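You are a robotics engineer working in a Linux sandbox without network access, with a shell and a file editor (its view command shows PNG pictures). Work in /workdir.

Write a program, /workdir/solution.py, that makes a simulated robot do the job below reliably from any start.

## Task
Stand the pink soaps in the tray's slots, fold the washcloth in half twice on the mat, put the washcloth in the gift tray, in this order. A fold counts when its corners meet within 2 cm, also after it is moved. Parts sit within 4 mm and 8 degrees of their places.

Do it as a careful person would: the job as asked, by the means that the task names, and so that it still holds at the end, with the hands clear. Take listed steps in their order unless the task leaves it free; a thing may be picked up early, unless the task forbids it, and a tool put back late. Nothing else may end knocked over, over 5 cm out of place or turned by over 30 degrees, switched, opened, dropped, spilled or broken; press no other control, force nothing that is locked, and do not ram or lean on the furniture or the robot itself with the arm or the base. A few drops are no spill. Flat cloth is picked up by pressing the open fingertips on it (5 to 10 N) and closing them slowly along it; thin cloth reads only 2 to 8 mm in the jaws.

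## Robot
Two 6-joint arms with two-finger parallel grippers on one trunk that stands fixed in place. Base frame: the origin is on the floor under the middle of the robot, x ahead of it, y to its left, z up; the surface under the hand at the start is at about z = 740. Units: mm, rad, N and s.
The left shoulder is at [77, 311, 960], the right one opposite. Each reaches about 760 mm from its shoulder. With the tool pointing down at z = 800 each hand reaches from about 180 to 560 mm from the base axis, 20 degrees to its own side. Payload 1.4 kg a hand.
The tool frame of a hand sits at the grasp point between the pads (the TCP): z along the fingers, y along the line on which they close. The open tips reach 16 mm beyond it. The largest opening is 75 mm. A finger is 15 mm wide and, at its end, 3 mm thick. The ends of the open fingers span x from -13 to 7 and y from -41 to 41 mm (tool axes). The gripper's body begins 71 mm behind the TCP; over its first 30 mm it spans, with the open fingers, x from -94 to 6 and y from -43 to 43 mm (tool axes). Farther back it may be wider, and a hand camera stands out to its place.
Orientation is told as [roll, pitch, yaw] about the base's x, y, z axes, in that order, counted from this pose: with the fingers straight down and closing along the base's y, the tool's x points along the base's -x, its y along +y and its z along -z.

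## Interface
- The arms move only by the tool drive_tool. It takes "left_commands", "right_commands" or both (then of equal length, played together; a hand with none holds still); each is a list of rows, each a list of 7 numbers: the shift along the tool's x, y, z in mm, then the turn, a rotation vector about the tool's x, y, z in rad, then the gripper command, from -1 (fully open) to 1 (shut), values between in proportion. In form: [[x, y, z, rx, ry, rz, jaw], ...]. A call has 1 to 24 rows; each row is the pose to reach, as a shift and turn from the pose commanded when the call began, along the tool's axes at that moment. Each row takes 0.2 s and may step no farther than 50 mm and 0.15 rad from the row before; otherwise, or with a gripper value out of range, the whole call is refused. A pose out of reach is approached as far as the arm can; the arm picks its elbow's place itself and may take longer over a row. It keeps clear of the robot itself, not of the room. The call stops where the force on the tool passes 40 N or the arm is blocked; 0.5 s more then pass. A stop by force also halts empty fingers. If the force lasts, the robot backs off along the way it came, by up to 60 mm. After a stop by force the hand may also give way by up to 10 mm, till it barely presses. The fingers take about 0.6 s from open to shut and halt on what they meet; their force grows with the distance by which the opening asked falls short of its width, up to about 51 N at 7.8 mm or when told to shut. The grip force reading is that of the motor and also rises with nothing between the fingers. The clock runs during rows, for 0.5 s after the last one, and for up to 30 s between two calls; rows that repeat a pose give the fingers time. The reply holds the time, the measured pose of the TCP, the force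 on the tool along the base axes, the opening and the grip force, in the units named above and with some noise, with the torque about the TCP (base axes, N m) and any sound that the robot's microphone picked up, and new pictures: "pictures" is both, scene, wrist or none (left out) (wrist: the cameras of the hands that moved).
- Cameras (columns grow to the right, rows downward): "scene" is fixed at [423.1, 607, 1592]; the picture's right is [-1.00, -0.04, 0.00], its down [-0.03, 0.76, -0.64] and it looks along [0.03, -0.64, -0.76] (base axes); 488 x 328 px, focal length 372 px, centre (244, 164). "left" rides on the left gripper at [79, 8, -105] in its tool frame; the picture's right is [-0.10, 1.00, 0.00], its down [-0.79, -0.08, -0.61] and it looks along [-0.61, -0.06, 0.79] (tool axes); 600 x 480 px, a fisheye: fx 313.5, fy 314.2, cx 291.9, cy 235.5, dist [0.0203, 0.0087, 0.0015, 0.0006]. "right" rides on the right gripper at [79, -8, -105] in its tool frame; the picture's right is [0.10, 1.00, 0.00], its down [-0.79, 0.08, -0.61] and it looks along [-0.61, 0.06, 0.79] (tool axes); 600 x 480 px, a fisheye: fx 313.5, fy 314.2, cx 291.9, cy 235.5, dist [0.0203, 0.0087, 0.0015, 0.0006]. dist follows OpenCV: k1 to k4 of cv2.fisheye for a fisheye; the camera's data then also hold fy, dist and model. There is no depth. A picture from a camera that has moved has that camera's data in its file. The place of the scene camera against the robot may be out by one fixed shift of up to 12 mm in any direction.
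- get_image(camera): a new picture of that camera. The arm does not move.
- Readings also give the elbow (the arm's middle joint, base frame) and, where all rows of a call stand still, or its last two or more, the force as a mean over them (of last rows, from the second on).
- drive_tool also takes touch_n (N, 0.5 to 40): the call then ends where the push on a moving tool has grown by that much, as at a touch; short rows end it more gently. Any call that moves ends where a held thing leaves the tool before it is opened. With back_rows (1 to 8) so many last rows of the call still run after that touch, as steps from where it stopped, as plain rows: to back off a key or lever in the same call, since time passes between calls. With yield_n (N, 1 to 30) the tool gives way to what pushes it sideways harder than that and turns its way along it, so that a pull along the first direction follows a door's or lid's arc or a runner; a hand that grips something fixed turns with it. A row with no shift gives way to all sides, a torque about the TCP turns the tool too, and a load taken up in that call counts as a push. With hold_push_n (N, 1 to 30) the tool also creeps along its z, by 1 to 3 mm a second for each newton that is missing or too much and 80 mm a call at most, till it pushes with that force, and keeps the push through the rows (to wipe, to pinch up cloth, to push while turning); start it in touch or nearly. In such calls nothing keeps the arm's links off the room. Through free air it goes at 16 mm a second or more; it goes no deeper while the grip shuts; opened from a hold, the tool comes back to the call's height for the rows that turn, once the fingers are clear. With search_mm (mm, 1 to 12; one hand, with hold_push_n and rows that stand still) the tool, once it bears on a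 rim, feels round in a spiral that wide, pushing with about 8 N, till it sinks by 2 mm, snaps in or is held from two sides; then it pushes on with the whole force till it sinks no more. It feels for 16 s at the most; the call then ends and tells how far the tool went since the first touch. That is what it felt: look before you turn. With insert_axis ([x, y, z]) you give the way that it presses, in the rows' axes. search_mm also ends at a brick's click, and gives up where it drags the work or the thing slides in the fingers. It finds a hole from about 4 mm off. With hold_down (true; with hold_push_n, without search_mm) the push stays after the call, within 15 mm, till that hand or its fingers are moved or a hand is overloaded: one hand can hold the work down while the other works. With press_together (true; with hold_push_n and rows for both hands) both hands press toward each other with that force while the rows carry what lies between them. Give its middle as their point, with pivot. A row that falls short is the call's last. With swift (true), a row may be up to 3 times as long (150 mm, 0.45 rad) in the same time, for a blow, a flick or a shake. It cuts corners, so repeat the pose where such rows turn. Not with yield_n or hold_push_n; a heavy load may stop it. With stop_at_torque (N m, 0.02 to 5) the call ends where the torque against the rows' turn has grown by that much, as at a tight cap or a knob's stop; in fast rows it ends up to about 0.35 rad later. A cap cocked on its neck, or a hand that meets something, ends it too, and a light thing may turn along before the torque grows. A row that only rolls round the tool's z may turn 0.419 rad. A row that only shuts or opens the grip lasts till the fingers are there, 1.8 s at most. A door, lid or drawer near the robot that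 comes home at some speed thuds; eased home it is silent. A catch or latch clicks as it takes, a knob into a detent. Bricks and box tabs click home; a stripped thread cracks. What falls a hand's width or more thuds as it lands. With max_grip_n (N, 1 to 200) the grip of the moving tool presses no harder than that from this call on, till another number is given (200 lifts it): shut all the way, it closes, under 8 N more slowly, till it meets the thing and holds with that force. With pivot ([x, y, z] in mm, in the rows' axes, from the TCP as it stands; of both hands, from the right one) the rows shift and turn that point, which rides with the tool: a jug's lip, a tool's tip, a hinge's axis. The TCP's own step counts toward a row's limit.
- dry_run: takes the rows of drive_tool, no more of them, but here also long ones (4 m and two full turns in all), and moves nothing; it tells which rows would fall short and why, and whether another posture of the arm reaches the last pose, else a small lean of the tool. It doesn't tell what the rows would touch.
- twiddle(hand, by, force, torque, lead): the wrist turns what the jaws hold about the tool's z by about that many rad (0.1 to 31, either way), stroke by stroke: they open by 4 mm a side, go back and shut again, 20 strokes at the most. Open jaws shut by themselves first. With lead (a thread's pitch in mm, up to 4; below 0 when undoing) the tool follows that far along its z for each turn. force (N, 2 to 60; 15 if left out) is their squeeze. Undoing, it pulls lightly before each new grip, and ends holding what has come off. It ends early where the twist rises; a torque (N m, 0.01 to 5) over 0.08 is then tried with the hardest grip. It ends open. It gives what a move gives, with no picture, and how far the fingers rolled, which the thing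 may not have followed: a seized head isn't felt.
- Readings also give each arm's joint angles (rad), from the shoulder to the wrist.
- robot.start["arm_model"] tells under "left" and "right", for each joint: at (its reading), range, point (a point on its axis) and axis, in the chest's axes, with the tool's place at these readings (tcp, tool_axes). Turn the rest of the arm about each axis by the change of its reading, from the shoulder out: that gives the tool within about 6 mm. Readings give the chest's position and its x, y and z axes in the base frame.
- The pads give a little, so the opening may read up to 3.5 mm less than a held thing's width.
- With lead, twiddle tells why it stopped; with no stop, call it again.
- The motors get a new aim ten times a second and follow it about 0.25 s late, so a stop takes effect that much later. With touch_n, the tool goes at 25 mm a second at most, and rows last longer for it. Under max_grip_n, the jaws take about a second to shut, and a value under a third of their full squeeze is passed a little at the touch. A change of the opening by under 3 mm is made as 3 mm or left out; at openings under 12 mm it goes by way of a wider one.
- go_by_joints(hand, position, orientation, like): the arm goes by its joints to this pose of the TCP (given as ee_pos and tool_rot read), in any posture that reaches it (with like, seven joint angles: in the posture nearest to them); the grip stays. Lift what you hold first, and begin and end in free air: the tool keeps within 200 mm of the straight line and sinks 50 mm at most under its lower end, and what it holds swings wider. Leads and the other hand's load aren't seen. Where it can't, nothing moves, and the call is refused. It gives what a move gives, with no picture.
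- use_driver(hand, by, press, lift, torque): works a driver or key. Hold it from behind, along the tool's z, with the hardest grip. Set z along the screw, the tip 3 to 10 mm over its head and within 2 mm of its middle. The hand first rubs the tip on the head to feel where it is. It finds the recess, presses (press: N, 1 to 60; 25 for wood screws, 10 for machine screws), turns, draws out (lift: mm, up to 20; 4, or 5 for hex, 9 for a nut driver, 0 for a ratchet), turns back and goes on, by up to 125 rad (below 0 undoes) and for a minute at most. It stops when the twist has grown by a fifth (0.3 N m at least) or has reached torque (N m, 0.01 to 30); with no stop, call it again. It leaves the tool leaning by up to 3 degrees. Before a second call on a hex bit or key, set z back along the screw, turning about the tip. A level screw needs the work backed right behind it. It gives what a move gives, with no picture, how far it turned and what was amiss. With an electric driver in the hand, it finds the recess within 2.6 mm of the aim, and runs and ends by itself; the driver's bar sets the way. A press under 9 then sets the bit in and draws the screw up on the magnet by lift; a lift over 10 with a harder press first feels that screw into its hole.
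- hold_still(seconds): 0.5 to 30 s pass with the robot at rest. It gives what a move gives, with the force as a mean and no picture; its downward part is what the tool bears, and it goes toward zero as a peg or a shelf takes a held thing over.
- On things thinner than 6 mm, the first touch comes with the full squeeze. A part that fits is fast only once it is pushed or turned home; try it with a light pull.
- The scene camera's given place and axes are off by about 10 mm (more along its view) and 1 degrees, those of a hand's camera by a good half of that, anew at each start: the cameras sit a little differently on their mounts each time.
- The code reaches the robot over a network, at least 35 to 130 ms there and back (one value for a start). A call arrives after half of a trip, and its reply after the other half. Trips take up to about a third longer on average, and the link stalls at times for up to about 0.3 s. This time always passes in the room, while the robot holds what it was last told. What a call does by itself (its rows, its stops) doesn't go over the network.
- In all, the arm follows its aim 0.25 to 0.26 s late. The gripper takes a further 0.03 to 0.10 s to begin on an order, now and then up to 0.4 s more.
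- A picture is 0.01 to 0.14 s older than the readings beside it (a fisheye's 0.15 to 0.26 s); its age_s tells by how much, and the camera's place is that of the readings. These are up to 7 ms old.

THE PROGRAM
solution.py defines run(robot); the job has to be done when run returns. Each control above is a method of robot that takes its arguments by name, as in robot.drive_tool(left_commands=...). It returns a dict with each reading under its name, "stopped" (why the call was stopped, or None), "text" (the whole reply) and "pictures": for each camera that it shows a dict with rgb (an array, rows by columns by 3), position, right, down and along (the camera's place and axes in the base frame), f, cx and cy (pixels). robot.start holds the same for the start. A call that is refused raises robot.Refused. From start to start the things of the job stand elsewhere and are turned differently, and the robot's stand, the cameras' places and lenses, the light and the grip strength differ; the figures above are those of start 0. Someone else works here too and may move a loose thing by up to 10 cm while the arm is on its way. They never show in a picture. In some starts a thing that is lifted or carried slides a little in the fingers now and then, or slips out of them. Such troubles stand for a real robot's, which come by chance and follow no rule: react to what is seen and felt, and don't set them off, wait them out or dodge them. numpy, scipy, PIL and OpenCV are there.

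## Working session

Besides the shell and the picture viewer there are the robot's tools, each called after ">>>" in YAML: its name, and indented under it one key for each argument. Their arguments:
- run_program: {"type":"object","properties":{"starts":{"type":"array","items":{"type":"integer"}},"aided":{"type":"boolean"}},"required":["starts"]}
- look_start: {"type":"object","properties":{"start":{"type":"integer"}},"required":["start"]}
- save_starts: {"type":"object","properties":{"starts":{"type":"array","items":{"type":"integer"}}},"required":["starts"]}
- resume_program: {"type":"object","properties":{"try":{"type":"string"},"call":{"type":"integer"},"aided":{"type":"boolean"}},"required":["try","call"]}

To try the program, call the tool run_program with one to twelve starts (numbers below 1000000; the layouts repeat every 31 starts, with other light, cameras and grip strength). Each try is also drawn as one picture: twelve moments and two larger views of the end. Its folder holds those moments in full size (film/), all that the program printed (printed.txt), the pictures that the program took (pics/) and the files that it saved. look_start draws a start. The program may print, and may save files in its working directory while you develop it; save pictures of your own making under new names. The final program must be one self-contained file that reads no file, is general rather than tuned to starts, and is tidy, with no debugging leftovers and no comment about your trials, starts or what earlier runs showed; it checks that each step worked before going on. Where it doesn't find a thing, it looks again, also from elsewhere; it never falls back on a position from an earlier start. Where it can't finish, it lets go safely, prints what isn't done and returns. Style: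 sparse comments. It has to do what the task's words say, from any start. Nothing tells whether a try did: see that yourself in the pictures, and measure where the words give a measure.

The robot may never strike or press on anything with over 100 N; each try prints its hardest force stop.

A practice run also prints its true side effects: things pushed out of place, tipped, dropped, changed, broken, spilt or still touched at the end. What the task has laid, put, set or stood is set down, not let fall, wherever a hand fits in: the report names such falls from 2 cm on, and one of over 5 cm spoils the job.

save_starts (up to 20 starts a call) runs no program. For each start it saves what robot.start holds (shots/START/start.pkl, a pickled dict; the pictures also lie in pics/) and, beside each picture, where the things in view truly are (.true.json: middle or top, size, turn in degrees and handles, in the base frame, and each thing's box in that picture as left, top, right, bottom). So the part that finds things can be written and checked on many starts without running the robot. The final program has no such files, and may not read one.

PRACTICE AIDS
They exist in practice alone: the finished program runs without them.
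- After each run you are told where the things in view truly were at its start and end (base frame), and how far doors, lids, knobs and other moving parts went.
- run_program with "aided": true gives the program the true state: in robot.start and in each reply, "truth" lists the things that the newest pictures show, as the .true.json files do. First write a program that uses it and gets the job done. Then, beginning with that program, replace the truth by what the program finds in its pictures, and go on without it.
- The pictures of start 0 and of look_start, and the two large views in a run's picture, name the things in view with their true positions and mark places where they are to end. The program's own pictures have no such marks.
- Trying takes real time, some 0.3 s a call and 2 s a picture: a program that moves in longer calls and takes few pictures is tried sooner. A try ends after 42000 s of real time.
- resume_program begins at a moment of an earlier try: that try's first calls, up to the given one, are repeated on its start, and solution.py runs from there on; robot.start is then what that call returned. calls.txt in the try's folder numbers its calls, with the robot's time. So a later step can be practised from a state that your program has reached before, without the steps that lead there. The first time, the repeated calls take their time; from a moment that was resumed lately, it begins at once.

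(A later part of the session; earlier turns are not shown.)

View /workdir/out/scenes0.png

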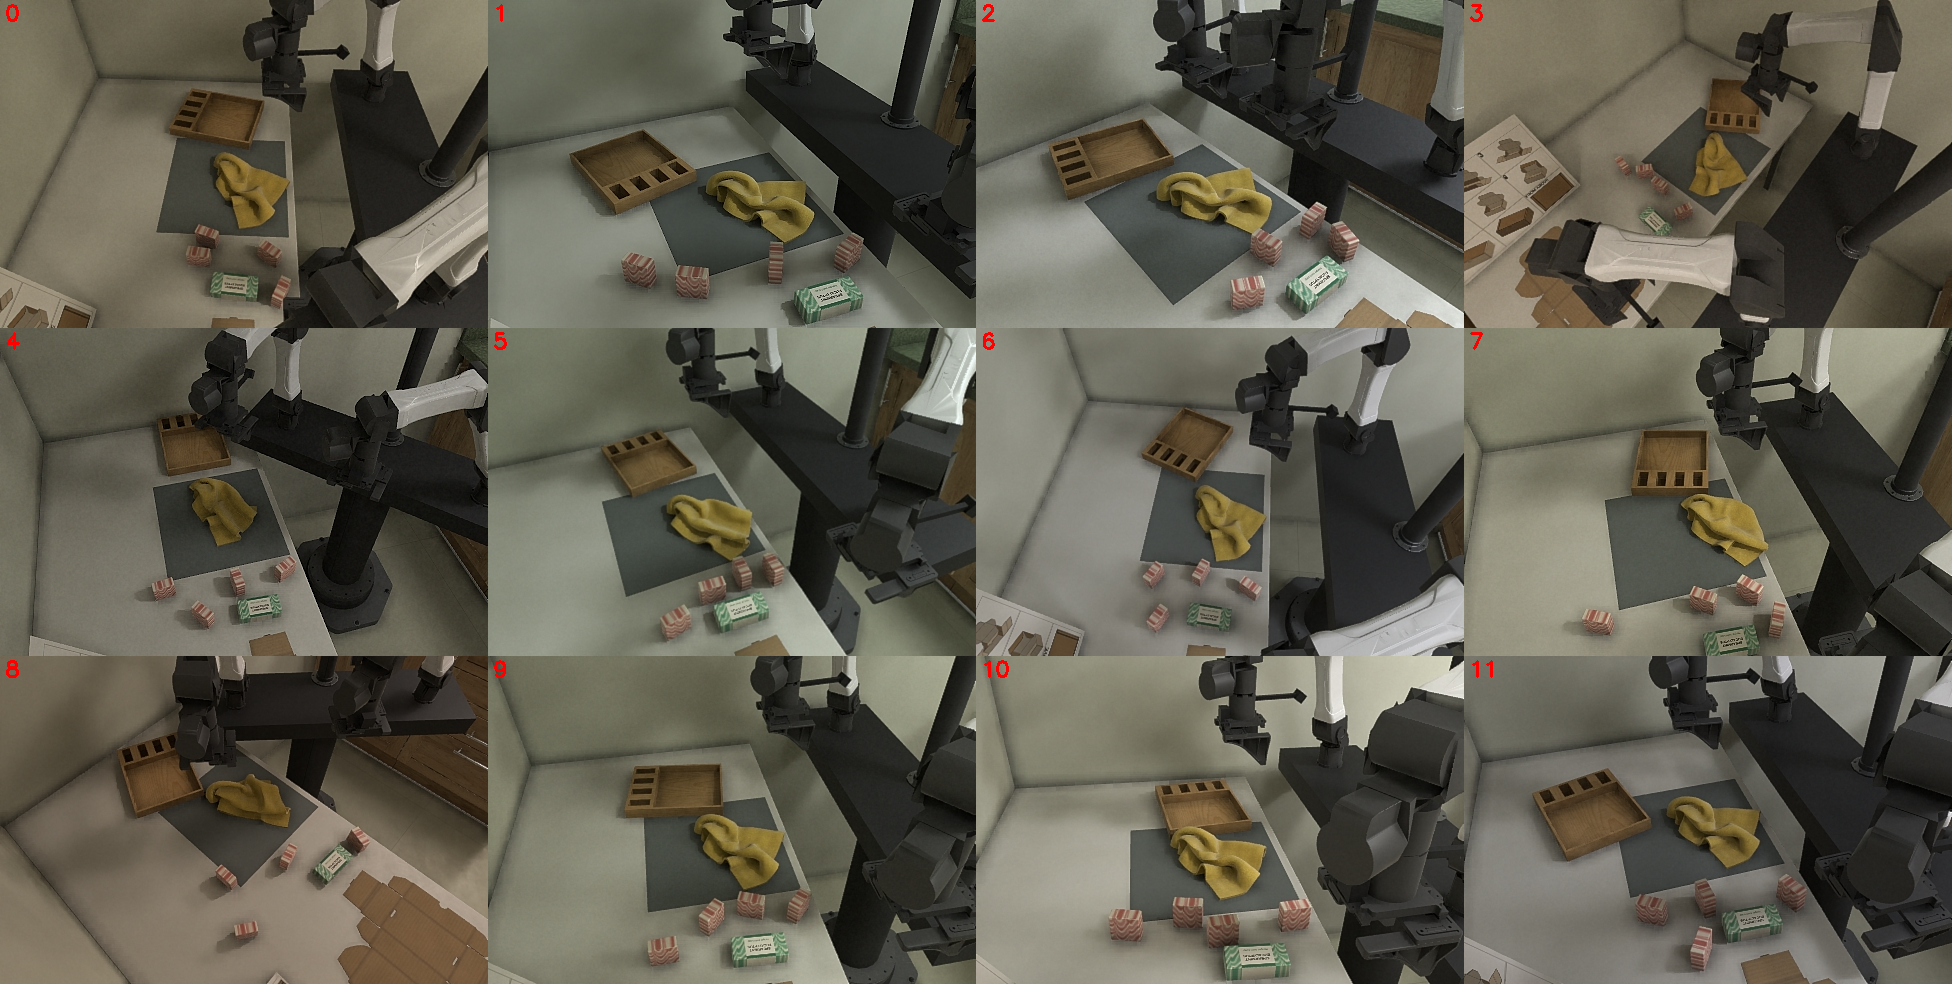

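View /workdir/out/scenes1.png

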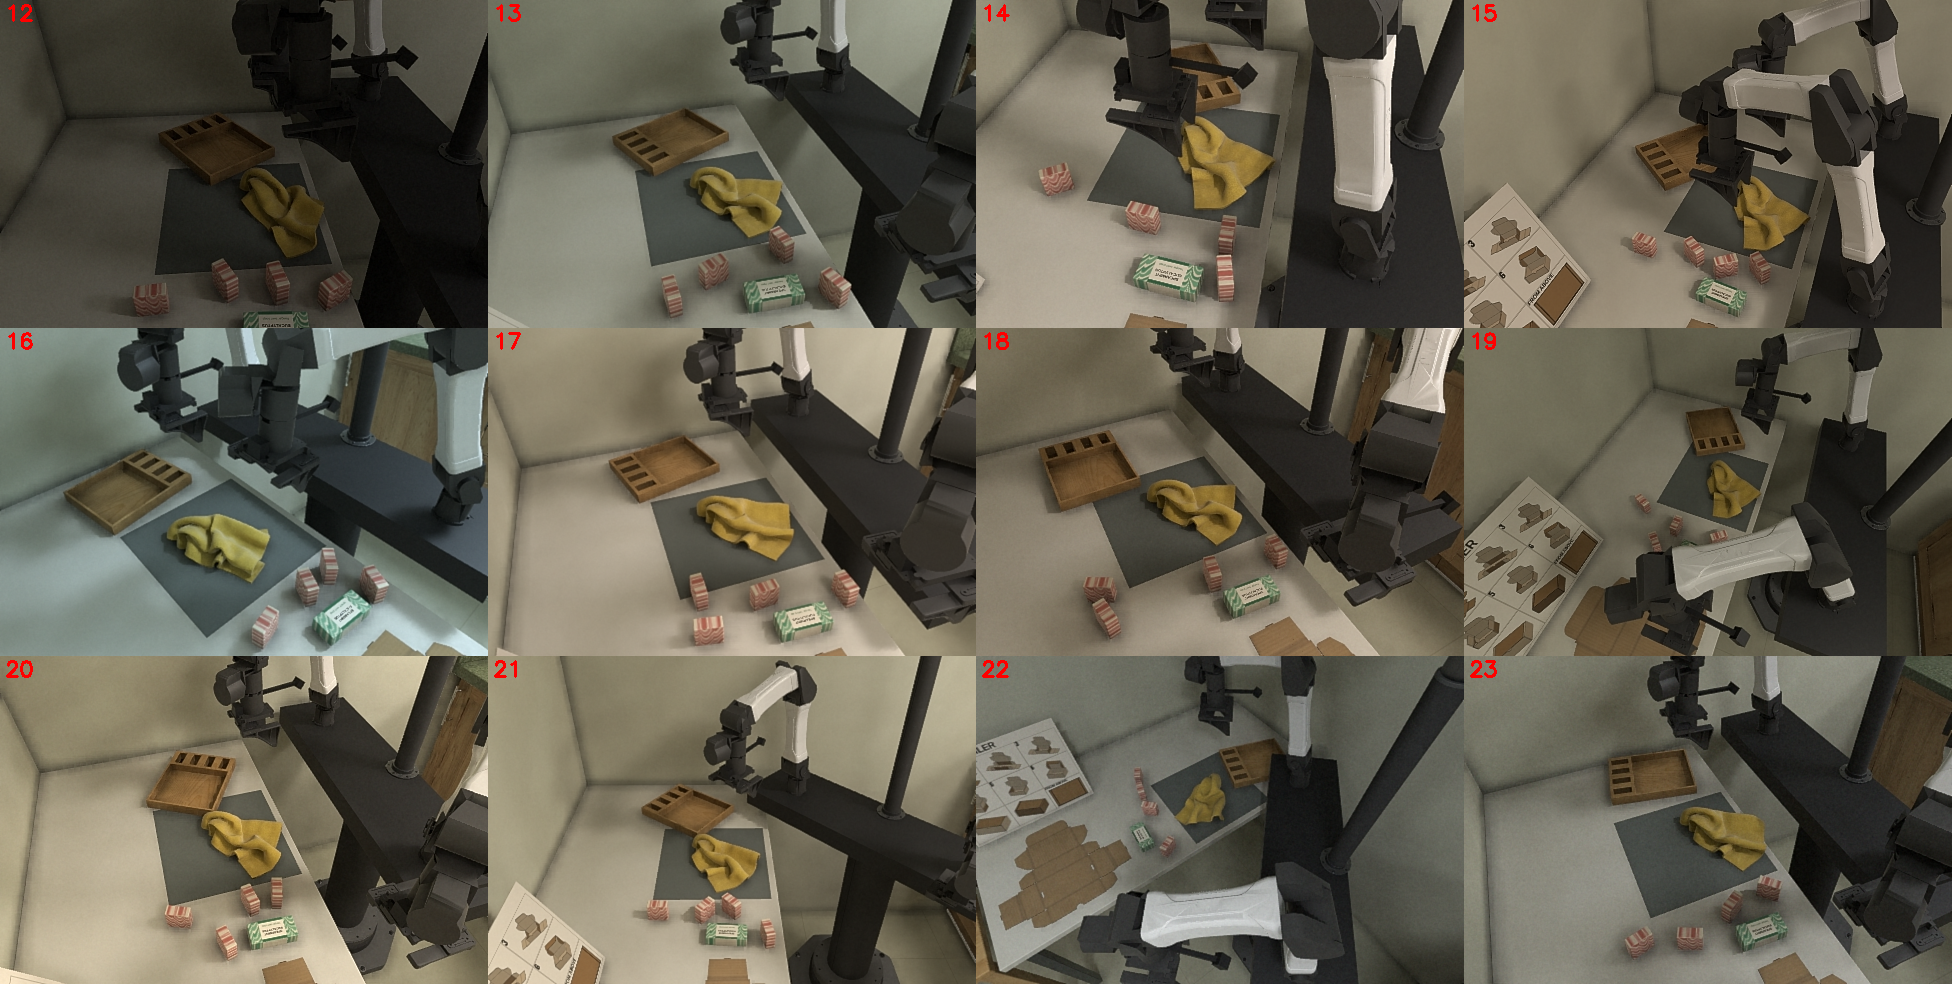

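View /workdir/out/scenes2.png

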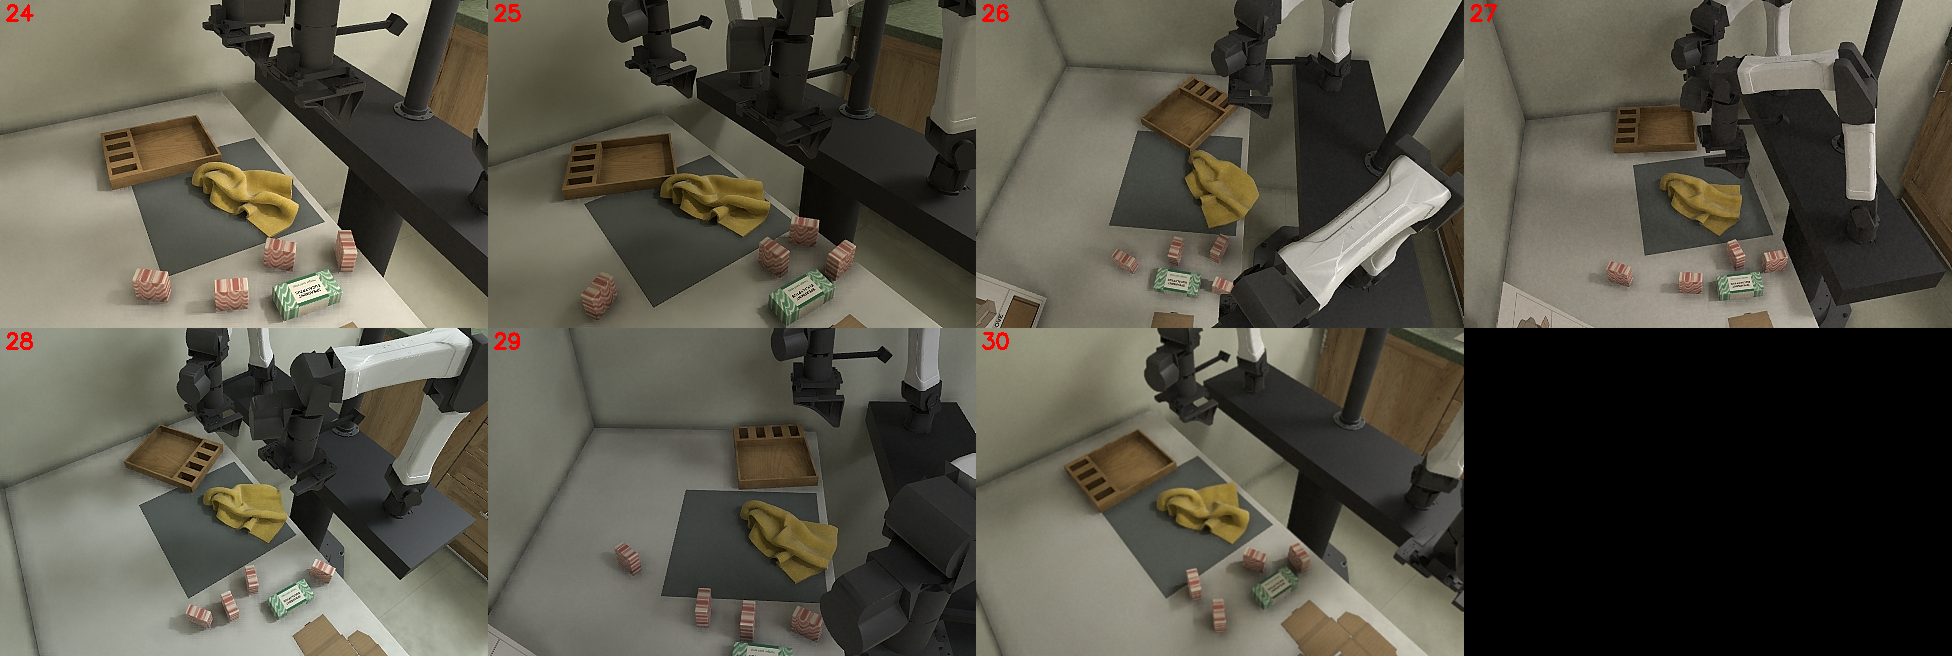

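```bash
cd /workdir; cat > dev/lay.py <<'E'
import pickle, numpy as np, cv2, json
W=300
tiles=[]
for s in range(31):
    d=pickle.load(open(f'shots/{s}/start.pkl','rb'))
    im=np.full((W*4//3,W,3),255,np.uint8)
    def P(x,y): return (int((x+50)/3.2),int((500-y)/3.2))
    seen=set(); row=[]
    for sy in (300,-300):
        cv2.circle(im,P(60,sy),3,(0,0,0),-1); cv2.circle(im,P(60,sy),int(600/3.2),(200,200,200),1)
    soaps=[]
    for c in ['scene','right','left']:
      t=json.load(open(f'shots/{s}/pics/000_{c}.true.json'))
      for o in t['things']:
        if 'mailer' in o['name']: continue
        key=(o['name'],tuple(o.get('centre',o.get('top'))))
        if key in seen: continue
        seen.add(key)
        if o['name']=='washcloth':
            for i,p in enumerate(o['own_corners']): cv2.putText(im,str(i),P(p[0],p[1]),0,0.4,(0,150,200),1)
            cl=o
        else:
            c0=np.array(key[1][:2]); a=np.radians(o['yaw']); u=np.array([np.cos(a),np.sin(a)]); v=np.array([-u[1],u[0]])
            pts=[c0+u*i*o['size'][0]/2+v*j*o['size'][1]/2 for i,j in [(1,1),(1,-1),(-1,-1),(-1,1)]]
            col={'guest soap':(150,0,255),'mat':(100,100,100),'gift tray':(0,80,150)}.get(o['name'],(0,180,0))
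            cv2.polylines(im,[np.array([P(*p) for p in pts])],True,col,1)
            if o['name']=='guest soap': soaps.append((int(c0[0]),int(c0[1])))
            if o['name']=='mat': mat=(key[1],o['yaw'])
            if o['name']=='gift tray' and 'centre' in o: tr=(key[1],o['yaw'],o['tilt'])
    print(s,'mat',mat,'tray',tr,soaps, cl['lies_open'], min(p[2] for p in cl['own_corners']))
    cv2.putText(im,str(s),(5,20),0,0.7,(0,0,255),2)
    tiles.append(im)
while len(tiles)%8: tiles.append(np.zeros_like(tiles[0]))
cv2.imwrite('out/lay.png',np.vstack([np.hstack(tiles[i:i+8]) for i in range(0,len(tiles),8)]))
E
python3 dev/lay.py
```

```text
0 mat ((488.0, -40.0, 742.0), -90.0) tray ((533.0, -296.0, 756.0), -12.0, 1) [(344, 283), (536, 206), (369, 190), (522, 152)] 0.4 745.0
1 mat ((388.0, 10.0, 742.0), -90.0) tray ((568.0, -210.0, 756.0), 105.0, 1) [(261, 250), (550, 205), (629, 141), (397, 220)] 0.4 745.0
2 mat ((438.0, -40.0, 742.0), -90.0) tray ((484.0, -313.0, 756.0), -12.0, 0) [(293, 177), (415, 161), (294, 248), (509, 208)] 0.4 745.0
3 mat ((488.0, -40.0, 742.0), -90.0) tray ((546.0, -293.0, 756.0), 122.0, 0) [(399, 190), (522, 168), (677, 191), (602, 160)] 0.4 745.0
4 mat ((423.0, -338.0, 742.0), -135.0) tray ((195.0, -584.0, 755.0), -135.0, 0) [(487, -83), (703, -199), (696, -322), (583, -172)] 0.39 745.0
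5 mat ((488.0, 10.0, 742.0), -90.0) tray ((495.0, -287.0, 756.0), -80.0, 0) [(343, 256), (411, 240), (487, 257), (579, 298)] 0.41 742.0
6 mat ((488.0, -90.0, 742.0), -90.0) tray ((581.0, -365.0, 756.0), 66.0, 0) [(482, 109), (573, 238), (352, 141), (605, 128)] 0.4 745.0
7 mat ((488.0, -90.0, 742.0), -90.0) tray ((449.0, -356.0, 756.0), 75.0, 0) [(344, 201), (479, 119), (377, 120), (700, 112)] 0.39 677.0
8 mat ((387.0, -303.0, 742.0), -135.0) tray ((248.0, -549.0, 756.0), -159.0, 0) [(515, 22), (557, -174), (744, -294), (609, -339)] 0.38 745.0
9 mat ((488.0, 10.0, 742.0), -90.0) tray ((561.0, -225.0, 756.0), -8.0, 1) [(346, 241), (629, 297), (443, 223), (528, 237)] 0.4 745.0
10 mat ((438.0, -40.0, 742.0), -90.0) tray ((421.0, -287.0, 756.0), -84.0, 1) [(305, 183), (499, 148), (443, 204), (611, 164)] 0.39 745.0
11 mat ((388.0, -40.0, 742.0), -90.0) tray ((612.0, -166.0, 756.0), -74.0, 1) [(252, 233), (455, 305), (523, 196), (418, 197)] 0.4 745.0
12 mat ((438.0, 10.0, 742.0), -90.0) tray ((487.0, -245.0, 756.0), -56.0, 0) [(476, 225), (287, 261), (384, 237), (602, 255)] 0.37 744.0
13 mat ((488.0, -40.0, 742.0), -90.0) tray ((543.0, -320.0, 756.0), 26.0, 0) [(394, 170), (544, 200), (341, 298), (630, 235)] 0.4 745.0
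14 mat ((388.0, 10.0, 742.0), -90.0) tray ((474.0, -243.0, 756.0), 121.0, 0) [(268, 230), (425, 219), (623, 161), (257, 311)] 0.4 745.0
15 mat ((388.0, 10.0, 742.0), -90.0) tray ((622.0, -127.0, 756.0), 52.0, 1) [(288, 223), (364, 247), (572, 256), (450, 233)] 0.4 745.0
16 mat ((388.0, -40.0, 742.0), -90.0) tray ((455.0, -348.0, 755.0), -170.0, 0) [(251, 270), (353, 187), (282, 183), (474, 196)] 0.35 745.0
17 mat ((388.0, 10.0, 742.0), -90.0) tray ((489.0, -300.0, 755.0), 16.0, 0) [(397, 245), (527, 287), (237, 286), (520, 195)] 0.43 745.0
18 mat ((388.0, 10.0, 742.0), -90.0) tray ((533.0, -242.0, 756.0), -89.0, 1) [(247, 253), (613, 176), (397, 243), (620, 244)] 0.4 745.0
19 mat ((488.0, -40.0, 742.0), -90.0) tray ((592.0, -303.0, 756.0), 124.0, 0) [(688, 168), (394, 199), (580, 286), (541, 206)] 0.4 745.0
20 mat ((488.0, 10.0, 742.0), -90.0) tray ((516.0, -243.0, 756.0), -120.0, 0) [(408, 233), (639, 231), (473, 234), (552, 321)] 0.4 745.0
21 mat ((423.0, -338.0, 742.0), -135.0) tray ((303.0, -593.0, 756.0), -82.0, 0) [(545, -11), (542, -143), (602, -184), (692, -275)] 0.41 745.0
22 mat ((387.0, -303.0, 742.0), -135.0) tray ((221.0, -486.0, 756.0), 27.0, 0) [(474, -22), (676, -321), (581, -170), (640, -245)] 0.37 745.0
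23 mat ((438.0, -40.0, 742.0), -90.0) tray ((444.0, -362.0, 755.0), -12.0, 0) [(330, 185), (649, 193), (431, 194), (549, 229)] 0.42 718.0
24 mat ((438.0, -40.0, 742.0), -90.0) tray ((516.0, -244.0, 757.0), -2.0, 1) [(405, 186), (516, 227), (630, 157), (292, 227)] 0.37 745.0
25 mat ((438.0, -40.0, 742.0), -90.0) tray ((478.0, -289.0, 756.0), -24.0, 1) [(294, 168), (386, 183), (293, 261), (676, 75)] 0.42 741.0
26 mat ((488.0, 10.0, 742.0), -90.0) tray ((494.0, -243.0, 756.0), -122.0, 0) [(463, 246), (357, 230), (336, 327), (582, 283)] 0.44 700.0
27 mat ((388.0, 10.0, 742.0), -90.0) tray ((468.0, -312.0, 755.0), -8.0, 0) [(250, 278), (339, 241), (621, 240), (461, 297)] 0.4 745.0
28 mat ((438.0, 10.0, 742.0), -90.0) tray ((431.0, -278.0, 756.0), 122.0, 0) [(293, 309), (605, 241), (534, 259), (455, 232)] 0.44 727.0
29 mat ((488.0, 10.0, 742.0), -90.0) tray ((432.0, -308.0, 755.0), -83.0, 0) [(366, 247), (476, 246), (563, 222), (741, 106)] 0.4 736.0
30 mat ((488.0, -90.0, 742.0), -90.0) tray ((535.0, -350.0, 756.0), 2.0, 1) [(354, 202), (441, 141), (595, 196), (594, 104)] 0.4 745.0
```

View /workdir/out/lay.png

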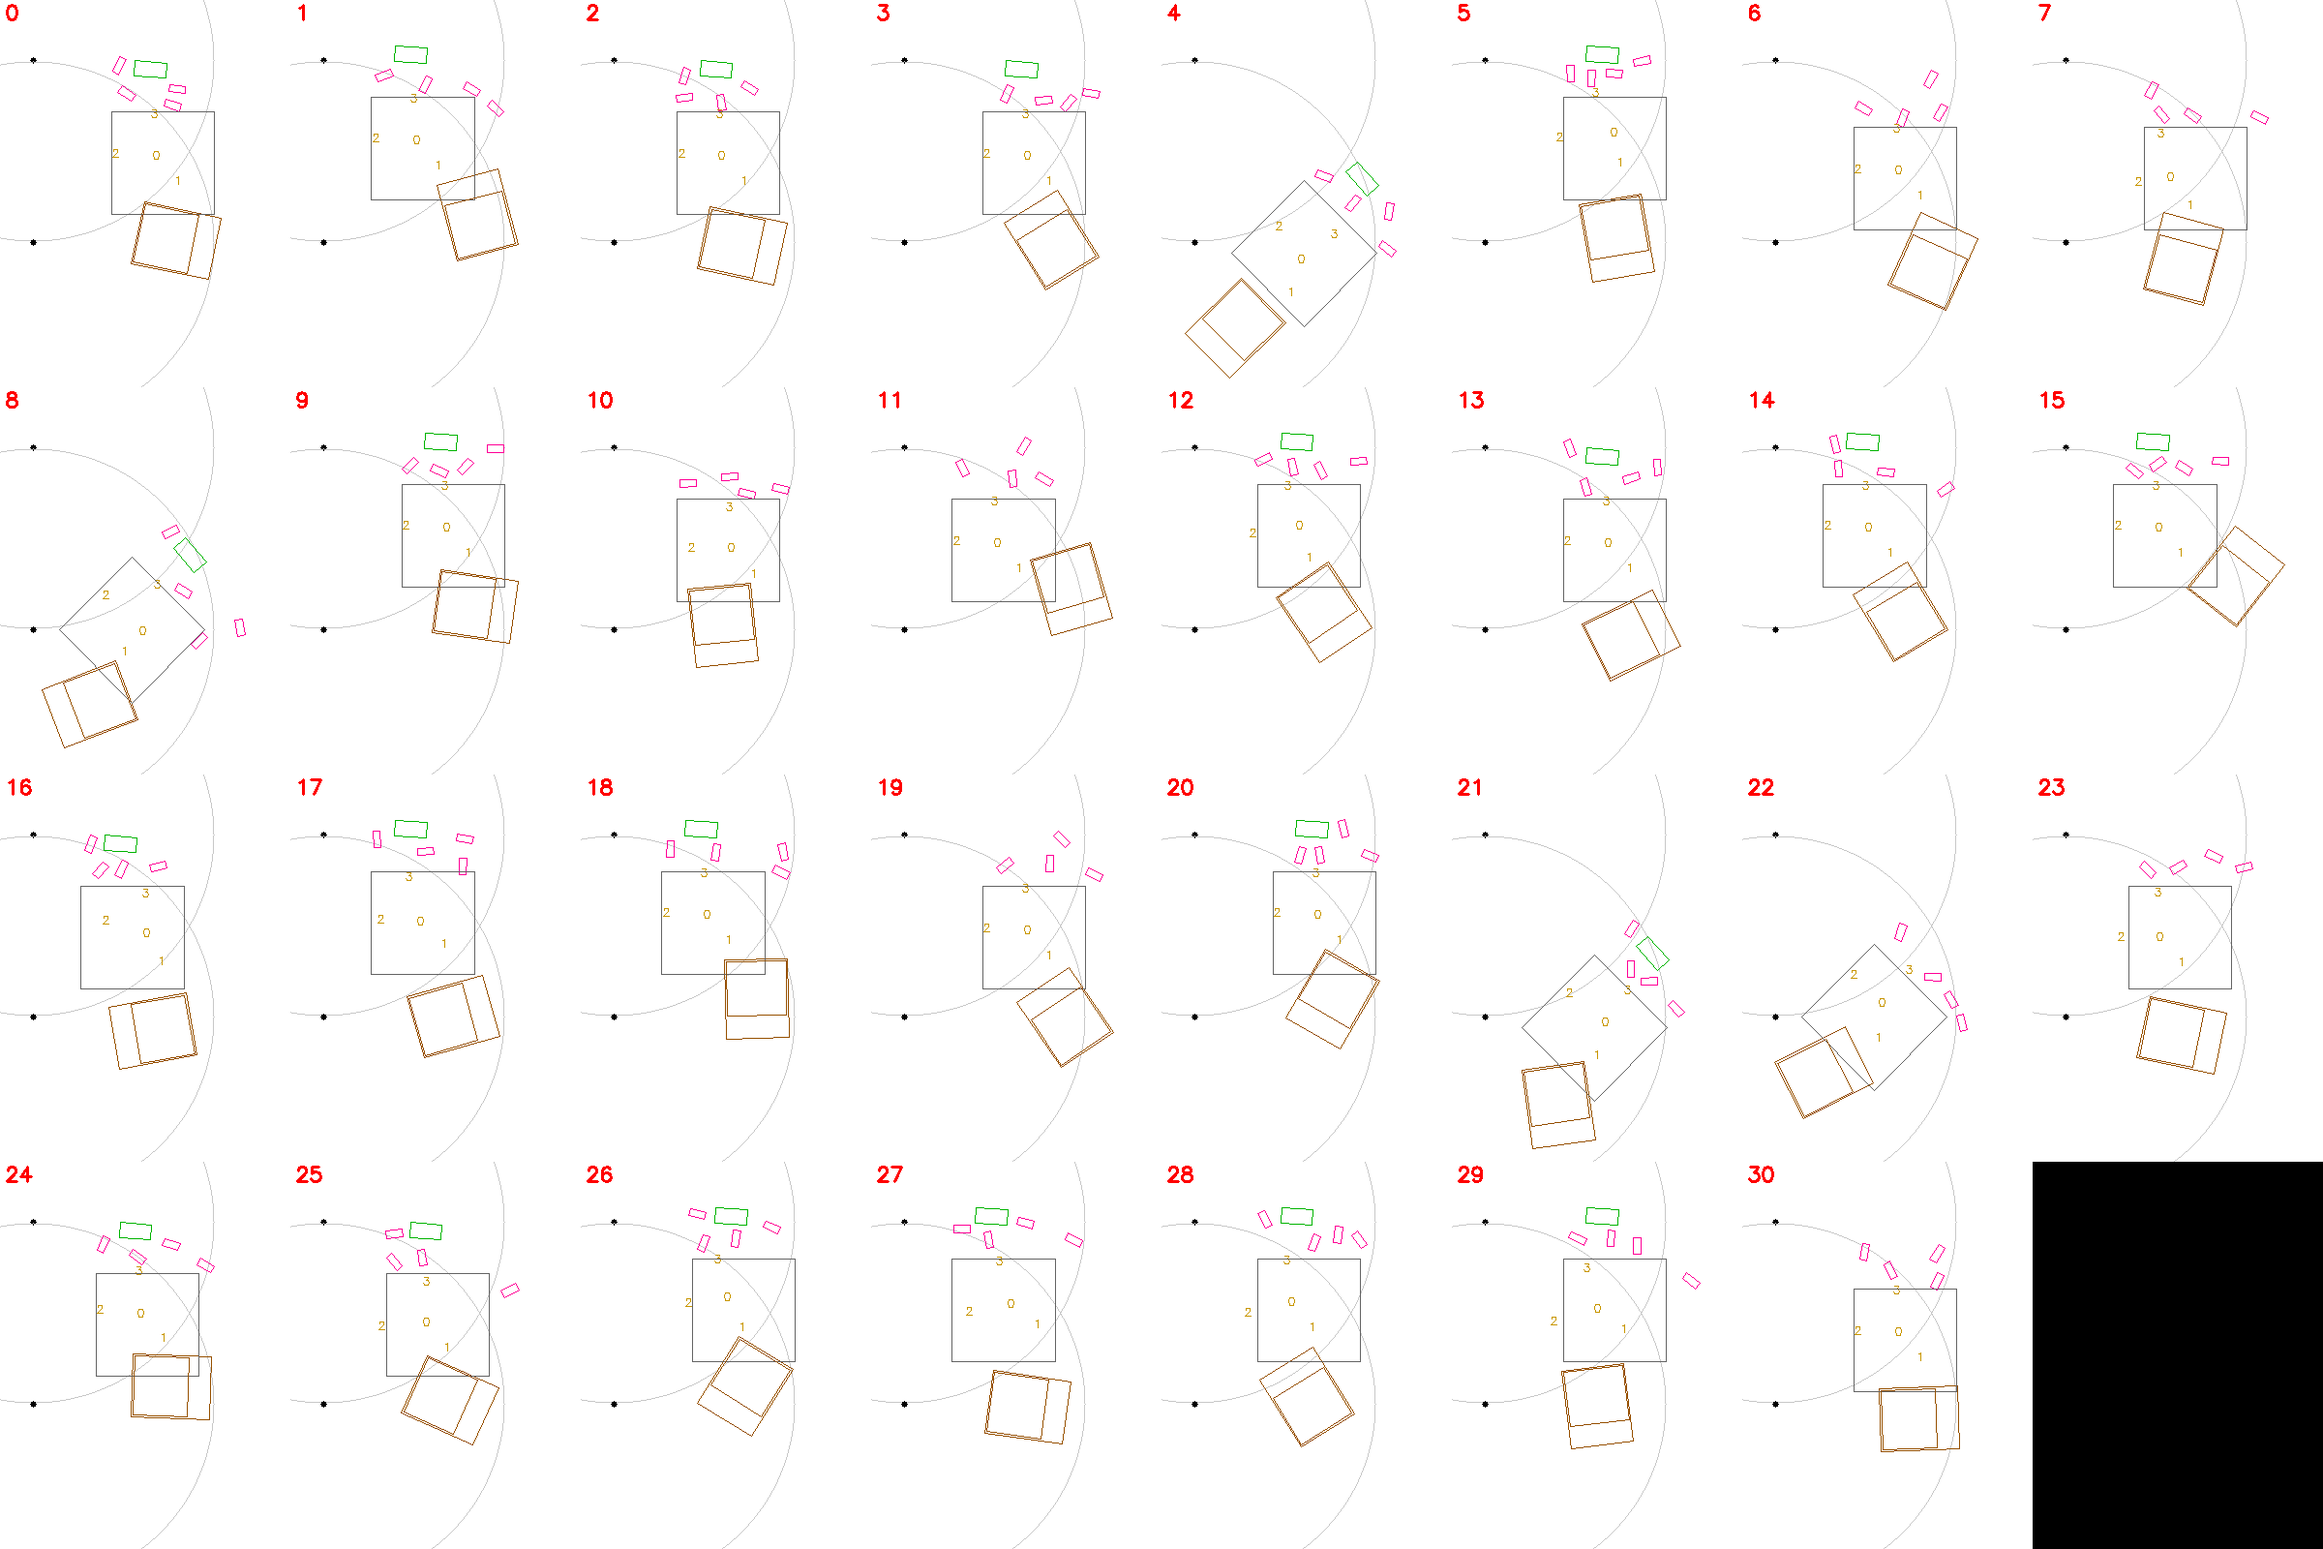

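```bash
cd /workdir; python3 -c "
import cv2,numpy as np
a=cv2.imread('shots/14/pics/000_right.png'); b=cv2.imread('shots/24/pics/000_left.png')
cv2.imwrite('out/a.png',cv2.resize(np.hstack([a,b]),None,fx=1.6,fy=1.6,interpolation=cv2.INTER_CUBIC))
"
```

```text
(no output)
```

View /workdir/out/a.png

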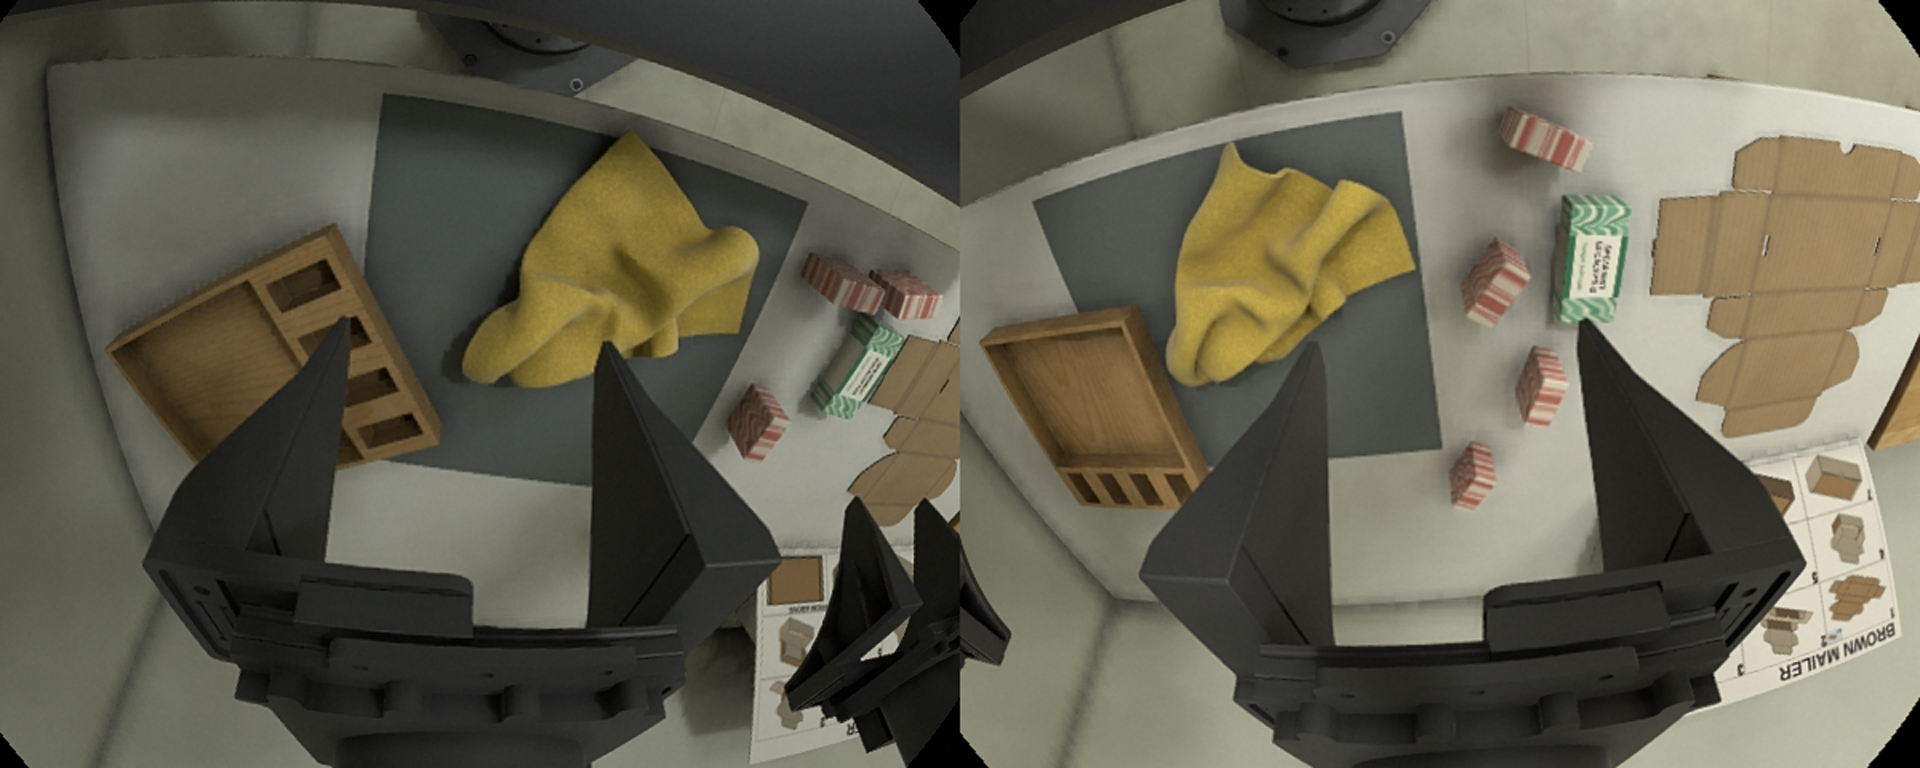

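```bash
cd /workdir; cat > dev/kin.py <<'E'
import numpy as np
from scipy.spatial.transform import Rotation as Rot
DOWN=np.diag([-1.,1.,-1.])
def rv(v): return Rot.from_rotvec(v).as_matrix()
def vr(R): return Rot.from_matrix(R).as_rotvec()
def rpy(a): return Rot.from_euler('xyz',a).as_matrix()@DOWN
class Kin:
    J=[0,1,3,4,5,6]
    def __init__(s,m,chest):
        s.q0=np.array(m['at'])[s.J]; s.ax=np.array(m['axis'])[s.J]; s.ax/=np.linalg.norm(s.ax,axis=1)[:,None]
        s.pt=np.array(m['point'])[s.J]+chest; s.rng=np.array(m['range'])[s.J]
        s.tcp=np.array(m['tcp'])+chest; s.R=Rot.from_matrix(np.array(m['tool_axes']).T).as_matrix()
    def fk(s,q,jac=False):
        R=np.eye(3); t=np.zeros(3); A=[];P=[]
        for i in range(6):
            a=R@s.ax[i]; p=R@s.pt[i]+t; A.append(a);P.append(p)
            r=rv(a*(q[i]-s.q0[i])); R=r@R; t=r@(t-p)+p
        p=R@s.tcp+t
        if jac:
            A=np.array(A);P=np.array(P)
            return p,R@s.R,np.vstack([np.cross(A,p-P).T,A.T]),P
        return p,R@s.R
E
python3 - <<'E'
import sys; sys.path.insert(0,'/workdir/dev')
from kin import *
import pickle
np.set_printoptions(precision=2,suppress=True,linewidth=200)
for s in (0,4):
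  d=pickle.load(open(f'/workdir/shots/{s}/start.pkl','rb'))
  for h in ('left','right'):
    k=Kin(d['arm_model'][h],np.array(d['chest position']))
    q=np.array([0,0,np.pi/2,0,np.pi/2,0])
    p,R,J,P=k.fk(q,True)
    print(h,p,R,P,J[3:].T,sep='\n')
E
```

```text
left
[ 565.29  299.81 1240.04]
[[-0.  0.  1.]
 [-0.  1. -0.]
 [-1. -0. -0.]]
[[  60.    299.9   919.1 ]
 [  79.95  299.85  960.  ]
 [  80.    299.91 1224.01]
 [ 324.99  299.84 1283.97]
 [ 398.93  299.9  1323.52]
 [ 434.29  299.87 1284.04]]
[[ 0.  0. -1.]
 [ 0.  1.  0.]
 [ 0.  1. -0.]
 [ 0.  1. -0.]
 [ 0.  0.  1.]
 [-1.  0. -0.]]
right
[ 565.28 -300.1  1240.01]
[[-0. -0.  1.]
 [-0.  1.  0.]
 [-1. -0. -0.]]
[[  60.   -300.1   919.1 ]
 [  80.   -300.11  960.  ]
 [  79.94 -300.1  1224.03]
 [ 324.96 -300.02 1284.  ]
 [ 399.   -300.16 1323.53]
 [ 434.26 -300.07 1284.06]]
[[ 0.  0.  1.]
 [-0.  1.  0.]
 [-0.  1.  0.]
 [-0.  1.  0.]
 [-0. -0. -1.]
 [ 1.  0. -0.]]
left
[ 565.41  300.07 1240.06]
[[ 0. -0.  1.]
 [ 0.  1.  0.]
 [-1.  0.  0.]]
[[  60.1   300.    919.1 ]
 [  80.1   300.04  960.  ]
 [  80.16  299.97 1224.02]
 [ 325.1   299.96 1284.03]
 [ 399.1   299.98 1323.55]
 [ 434.4   299.99 1284.04]]
[[ 0.  0. -1.]
 [-0.  1.  0.]
 [-0.  1. -0.]
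 [-0.  1. -0.]
 [-0. -0.  1.]
 [-1. -0. -0.]]
right
[ 565.42 -299.97 1240.05]
[[-0. -0.  1.]
 [-0.  1.  0.]
 [-1. -0. -0.]]
[[  60.1  -300.    919.1 ]
 [  80.13 -299.96  960.  ]
 [  80.14 -299.97 1224.04]
 [ 325.08 -299.98 1284.01]
 [ 399.1  -299.95 1323.54]
 [ 434.38 -300.02 1284.03]]
[[ 0.  0.  1.]
 [-0.  1.  0.]
 [-0.  1.  0.]
 [-0.  1. -0.]
 [-0. -0. -1.]
 [ 1.  0. -0.]]
```

```bash
cd /workdir
cat > solution.py <<'E'
import numpy as np, time, pickle, os, sys
from scipy.spatial.transform import Rotation as Rot
DOWN=np.diag([-1.,1.,-1.])
def rv(v): return Rot.from_rotvec(v).as_matrix()
def vr(R): return Rot.from_matrix(R).as_rotvec()
def rpy(a): return Rot.from_euler('xyz',a).as_matrix()@DOWN
def run(robot):
    print(os.getcwd(), sys.version, os.cpu_count())
    s=robot.start
    print([k for k in dir(robot) if not k.startswith('_')])
    t=time.time()
    r=robot.dry_run(right_commands=[[-500,0,0,0,0,0,-1]])
    print(r.keys(), r['text'], time.time()-t)
    r=robot.dry_run(right_commands=[[-50,0,0,0,0,0,-1]])
    print(r['text'], time.time()-t)
    r=robot.drive_tool(right_commands=[[-25*i,0,15*i,0,0,0,-1] for i in range(1,7)])
    print(r.keys(), r['text'], time.time()-t)
    r=robot.hold_still(seconds=1)
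    print(r['text'], time.time()-t)
    r=robot.get_image(camera='right')
    print(r.keys(), r['text'], time.time()-t)
    for i in range(6):
        r=robot.drive_tool(right_commands=[[-1,0,0,0,0,0,-1]])
        print(r['right_ee_pos'],r['right_tool_rot'],r['right_force'], time.time()-t)
    for i in range(6):
        r=robot.drive_tool(right_commands=[[2,0,0,0,0,0,-1]])
        print(r['right_ee_pos'],r['right_tool_rot'],r['right_force'], time.time()-t)
    r=robot.drive_tool(right_commands=[[0,0,10*i,0,0,0,-1] for i in range(1,18)],touch_n=4,pictures='both')
    print(r['text'], time.time()-t)
    r=robot.drive_tool(right_commands=[[0,0,0,0,0,0,-1]]*2)
    print(r['text'], time.time()-t)
    r=robot.drive_tool(right_commands=[[0,0,0,0,0,0,-1]]*4+[[0,0,0,0,0,0,-1+i/5] for i in range(1,11)],hold_push_n=7,pictures='both')
    print(r['text'], time.time()-t)
    r=robot.drive_tool(right_commands=[[0,0,-20*i,0,0,0,1] for i in range(1,16)],pictures='both')
    print(r['text'], time.time()-t, [x for x in r['truth'] if x['name']=='washcloth'])
E
```

```text
(no output)
```

>>> run_program:
  starts: [0]
  aided: true

```text
start 0: the program ran to its end; ended at 20 s after 21 calls; force stops 0; side effects: none; picture: runs/003_start0/film.png
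truly, at the start (base frame, mm): gift tray middle [533.0, -296.0, 756.0], turned -12.0 degrees; guest soap middle [344.0, 283.0, 767.0], turned -115.0 degrees; guest soap middle [536.0, 206.0, 767.0], turned -7.0 degrees; guest soap middle [369.0, 190.0, 767.0], turned -35.0 degrees; guest soap middle [522.0, 152.0, 767.0], turned 161.0 degrees; washcloth middle [441.0, -27.0, 760.0], its own corners [[454.0, -25.0, 745.0], [529.0, -109.0, 745.0], [321.0, -20.0, 745.0], [446.0, 112.0, 746.0]], 40% lying open; mat top [488.0, -40.0, 742.0], turned -90.0 degrees; gift tray top [500.0, -289.0, 746.0], turned -12.0 degrees; brown mailer right front ear middle [369.0, 433.0, 741.0], turned to -0.0 degrees (shut 90.0, open 0.0); brown mailer front wall middle [368.0, 540.0, 741.0], turned to 0.0 degrees (shut 90.0, open 0.0); brown mailer right outer wall middle [447.0, 424.0, 741.0], turned to -0.0 degrees (shut 90.0, open 0.0); brown mailer right wall top middle [447.0, 393.0, 741.0], turned to -0.0 degrees (shut 90.0, open 0.0); brown mailer middle [447.0, 540.0, 741.0], turned -90.0 degrees; brown mailer right inner wall middle [447.0, 363.0, 741.0], turned to -0.0 degrees (shut 90.0, open 0.0); brown mailer left front ear middle [369.0, 647.0, 741.0], turned to -0.0 degrees (shut 90.0, open 0.0); banded soap bar middle [448.0, 270.0, 755.0], turned -4.0 degrees
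truly, at the end (base frame, mm): gift tray middle [533.0, -296.0, 756.0], turned -12.0 degrees; guest soap middle [344.0, 283.0, 767.0], turned -115.0 degrees; guest soap middle [536.0, 206.0, 767.0], turned -7.0 degrees; guest soap middle [369.0, 190.0, 767.0], turned -35.0 degrees; guest soap middle [522.0, 152.0, 767.0], turned 161.0 degrees; washcloth middle [441.0, -27.0, 760.0], its own corners [[454.0, -25.0, 745.0], [529.0, -109.0, 745.0], [321.0, -20.0, 745.0], [446.0, 112.0, 746.0]], 40% lying open; mat top [488.0, -40.0, 742.0], turned -90.0 degrees; gift tray top [500.0, -289.0, 746.0], turned -12.0 degrees; brown mailer right front ear middle [369.0, 433.0, 741.0], turned to -0.0 degrees (shut 90.0, open 0.0); brown mailer front wall middle [368.0, 540.0, 741.0], turned to 0.0 degrees (shut 90.0, open 0.0); brown mailer right outer wall middle [447.0, 424.0, 741.0], turned to -0.0 degrees (shut 90.0, open 0.0); brown mailer right wall top middle [447.0, 393.0, 741.0], turned to -0.0 degrees (shut 90.0, open 0.0); brown mailer middle [447.0, 540.0, 741.0], turned -90.0 degrees; brown mailer right inner wall middle [447.0, 363.0, 741.0], turned to -0.0 degrees (shut 90.0, open 0.0); brown mailer left front ear middle [369.0, 647.0, 741.0], turned to -0.0 degrees (shut 90.0, open 0.0); banded soap bar middle [448.0, 270.0, 755.0], turned -4.0 degrees
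truly, parts that move: brown mailer right front ear turns from 90 (shut) to 0 (open) degrees: -0 at the start, -0 to -0 on the way, -0 at the end; brown mailer front wall turns from 90 (shut) to 0 (open) degrees: 0 at the start, 0 to 0 on the way, 0 at the end; brown mailer right outer wall turns from 90 (shut) to 0 (open) degrees: -0 at the start, -0 to -0 on the way, -0 at the end; brown mailer right wall top turns from 90 (shut) to 0 (open) degrees: -0 at the start, -0 to -0 on the way, -0 at the end; brown mailer right inner wall turns from 90 (shut) to 0 (open) degrees: -0 at the start, -0 to -0 on the way, -0 at the end; brown mailer left front ear turns from 90 (shut) to 0 (open) degrees: -0 at the start, -0 to -0 on the way, -0 at the end
.002, 0.012, 0.007]
right_force: [2.2, -0.2, 0.1]
right_mean force: [0.95, 0.64, 0.16]
right_moment: [-0.06, 0.04, 0.0]
right_width: 75.0
right_gripper_force: 0.1
right_joint angles: [0.38, 0.862, 0.0, 0.965, 1.326, 1.564, 0.374]
right_elbow: [265.2, -217.8, 1132.0]
right joints allow a turn about the tool's z of: [1.571, -2.443]
chest position: [0.0, -0.1, 960.0]
chest axes: [[1.0, 0.0, 0.0], [0.0, 1.0, 0.0], [0.0, 0.0, 1.0]] 9.604878664016724
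time_s: 18.7
left_ee_pos: [267.7, 459.6, 960.9]
left_tool_rot: [0.009, -0.002, 0.002]
left_force: [0.0, -0.2, -0.2]
left_mean force: [-0.03, -0.04, -0.02]
left_moment: [-0.01, 0.04, 0.0]
left_width: 75.0
left_gripper_force: 0.2
left_joint angles: [-0.562, 0.096, 0.0, 1.801, 1.239, 1.576, -0.56]
left_elbow: [98.0, 324.1, 1222.9]
right_ee_pos: [451.7, -123.8, 866.8]
right_tool_rot: [0.005, 0.009, 0.007]
right_force: [4.9, 2.1, 0.8]
right_mean force: [4.99, 1.88, 0.79]
right_moment: [0.01, 0.04, -0.01]
right_width: 0.0
right_gripper_force: 39.1
right_joint angles: [0.382, 0.862, 0.0, 1.049, 1.237, 1.562, 0.375]
right_elbow: [263.9, -217.9, 1132.0]
right joints allow a turn about the tool's z of: [1.571, -2.443]
chest position: [0.0, -0.1, 960.0]
chest axes: [[1.0, 0.0, 0.0], [0.0, 1.0, 0.0], [0.0, 0.0, 1.0]] 12.098089218139648
time_s: 20.1
left_ee_pos: [267.7, 459.6, 960.9]
left_tool_rot: [0.009, -0.002, 0.002]
left_force: [0.0, 0.4, -0.8]
left_moment: [-0.02, 0.03, 0.02]
left_width: 75.0
left_gripper_force: 0.2
left_joint angles: [-0.562, 0.096, 0.0, 1.801, 1.239, 1.576, -0.56]
left_elbow: [98.0, 324.1, 1222.9]
right_ee_pos: [451.4, -124.2, 944.9]
right_tool_rot: [0.012, -0.009, 0.007]
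right_force: [-8.0, -3.3, -3.0]
right_moment: [0.04, -0.02, -0.02]
right_width: 0.0
right_gripper_force: 39.5
right_joint angles: [0.382, 0.86, 0.0, 0.74, 1.529, 1.562, 0.374]
right_elbow: [263.9, -217.9, 1132.0]
right hand out of reach, approached as far as the arm can: row 4 (row 4: joint 4 at its end (1 is at the shoulder); short by 8.0 mm and 0.0 rad)
right joints allow a turn about the tool's z of: [1.571, -2.443]
chest position: [0.0, -0.1, 960.0]
chest axes: [[1.0, 0.0, 0.0], [0.0, 1.0, 0.0], [0.0, 0.0, 1.0]] 13.494400978088379 [{'name': 'washcloth', 'centre': [441.0, -27.0, 760.0], 'corners': [[518.0, -118.0, 767.0], [516.0, -23.0, 752.0], [392.0, 100.0, 747.0], [309.0, -40.0, 754.0]], 'top_z': 798.0, 'own_corners': [[454.0, -25.0, 745.0], [529.0, -109.0, 745.0], [321.0, -20.0, 745.0], [446.0, 112.0, 746.0]], 'lies_open': 0.4}]
```

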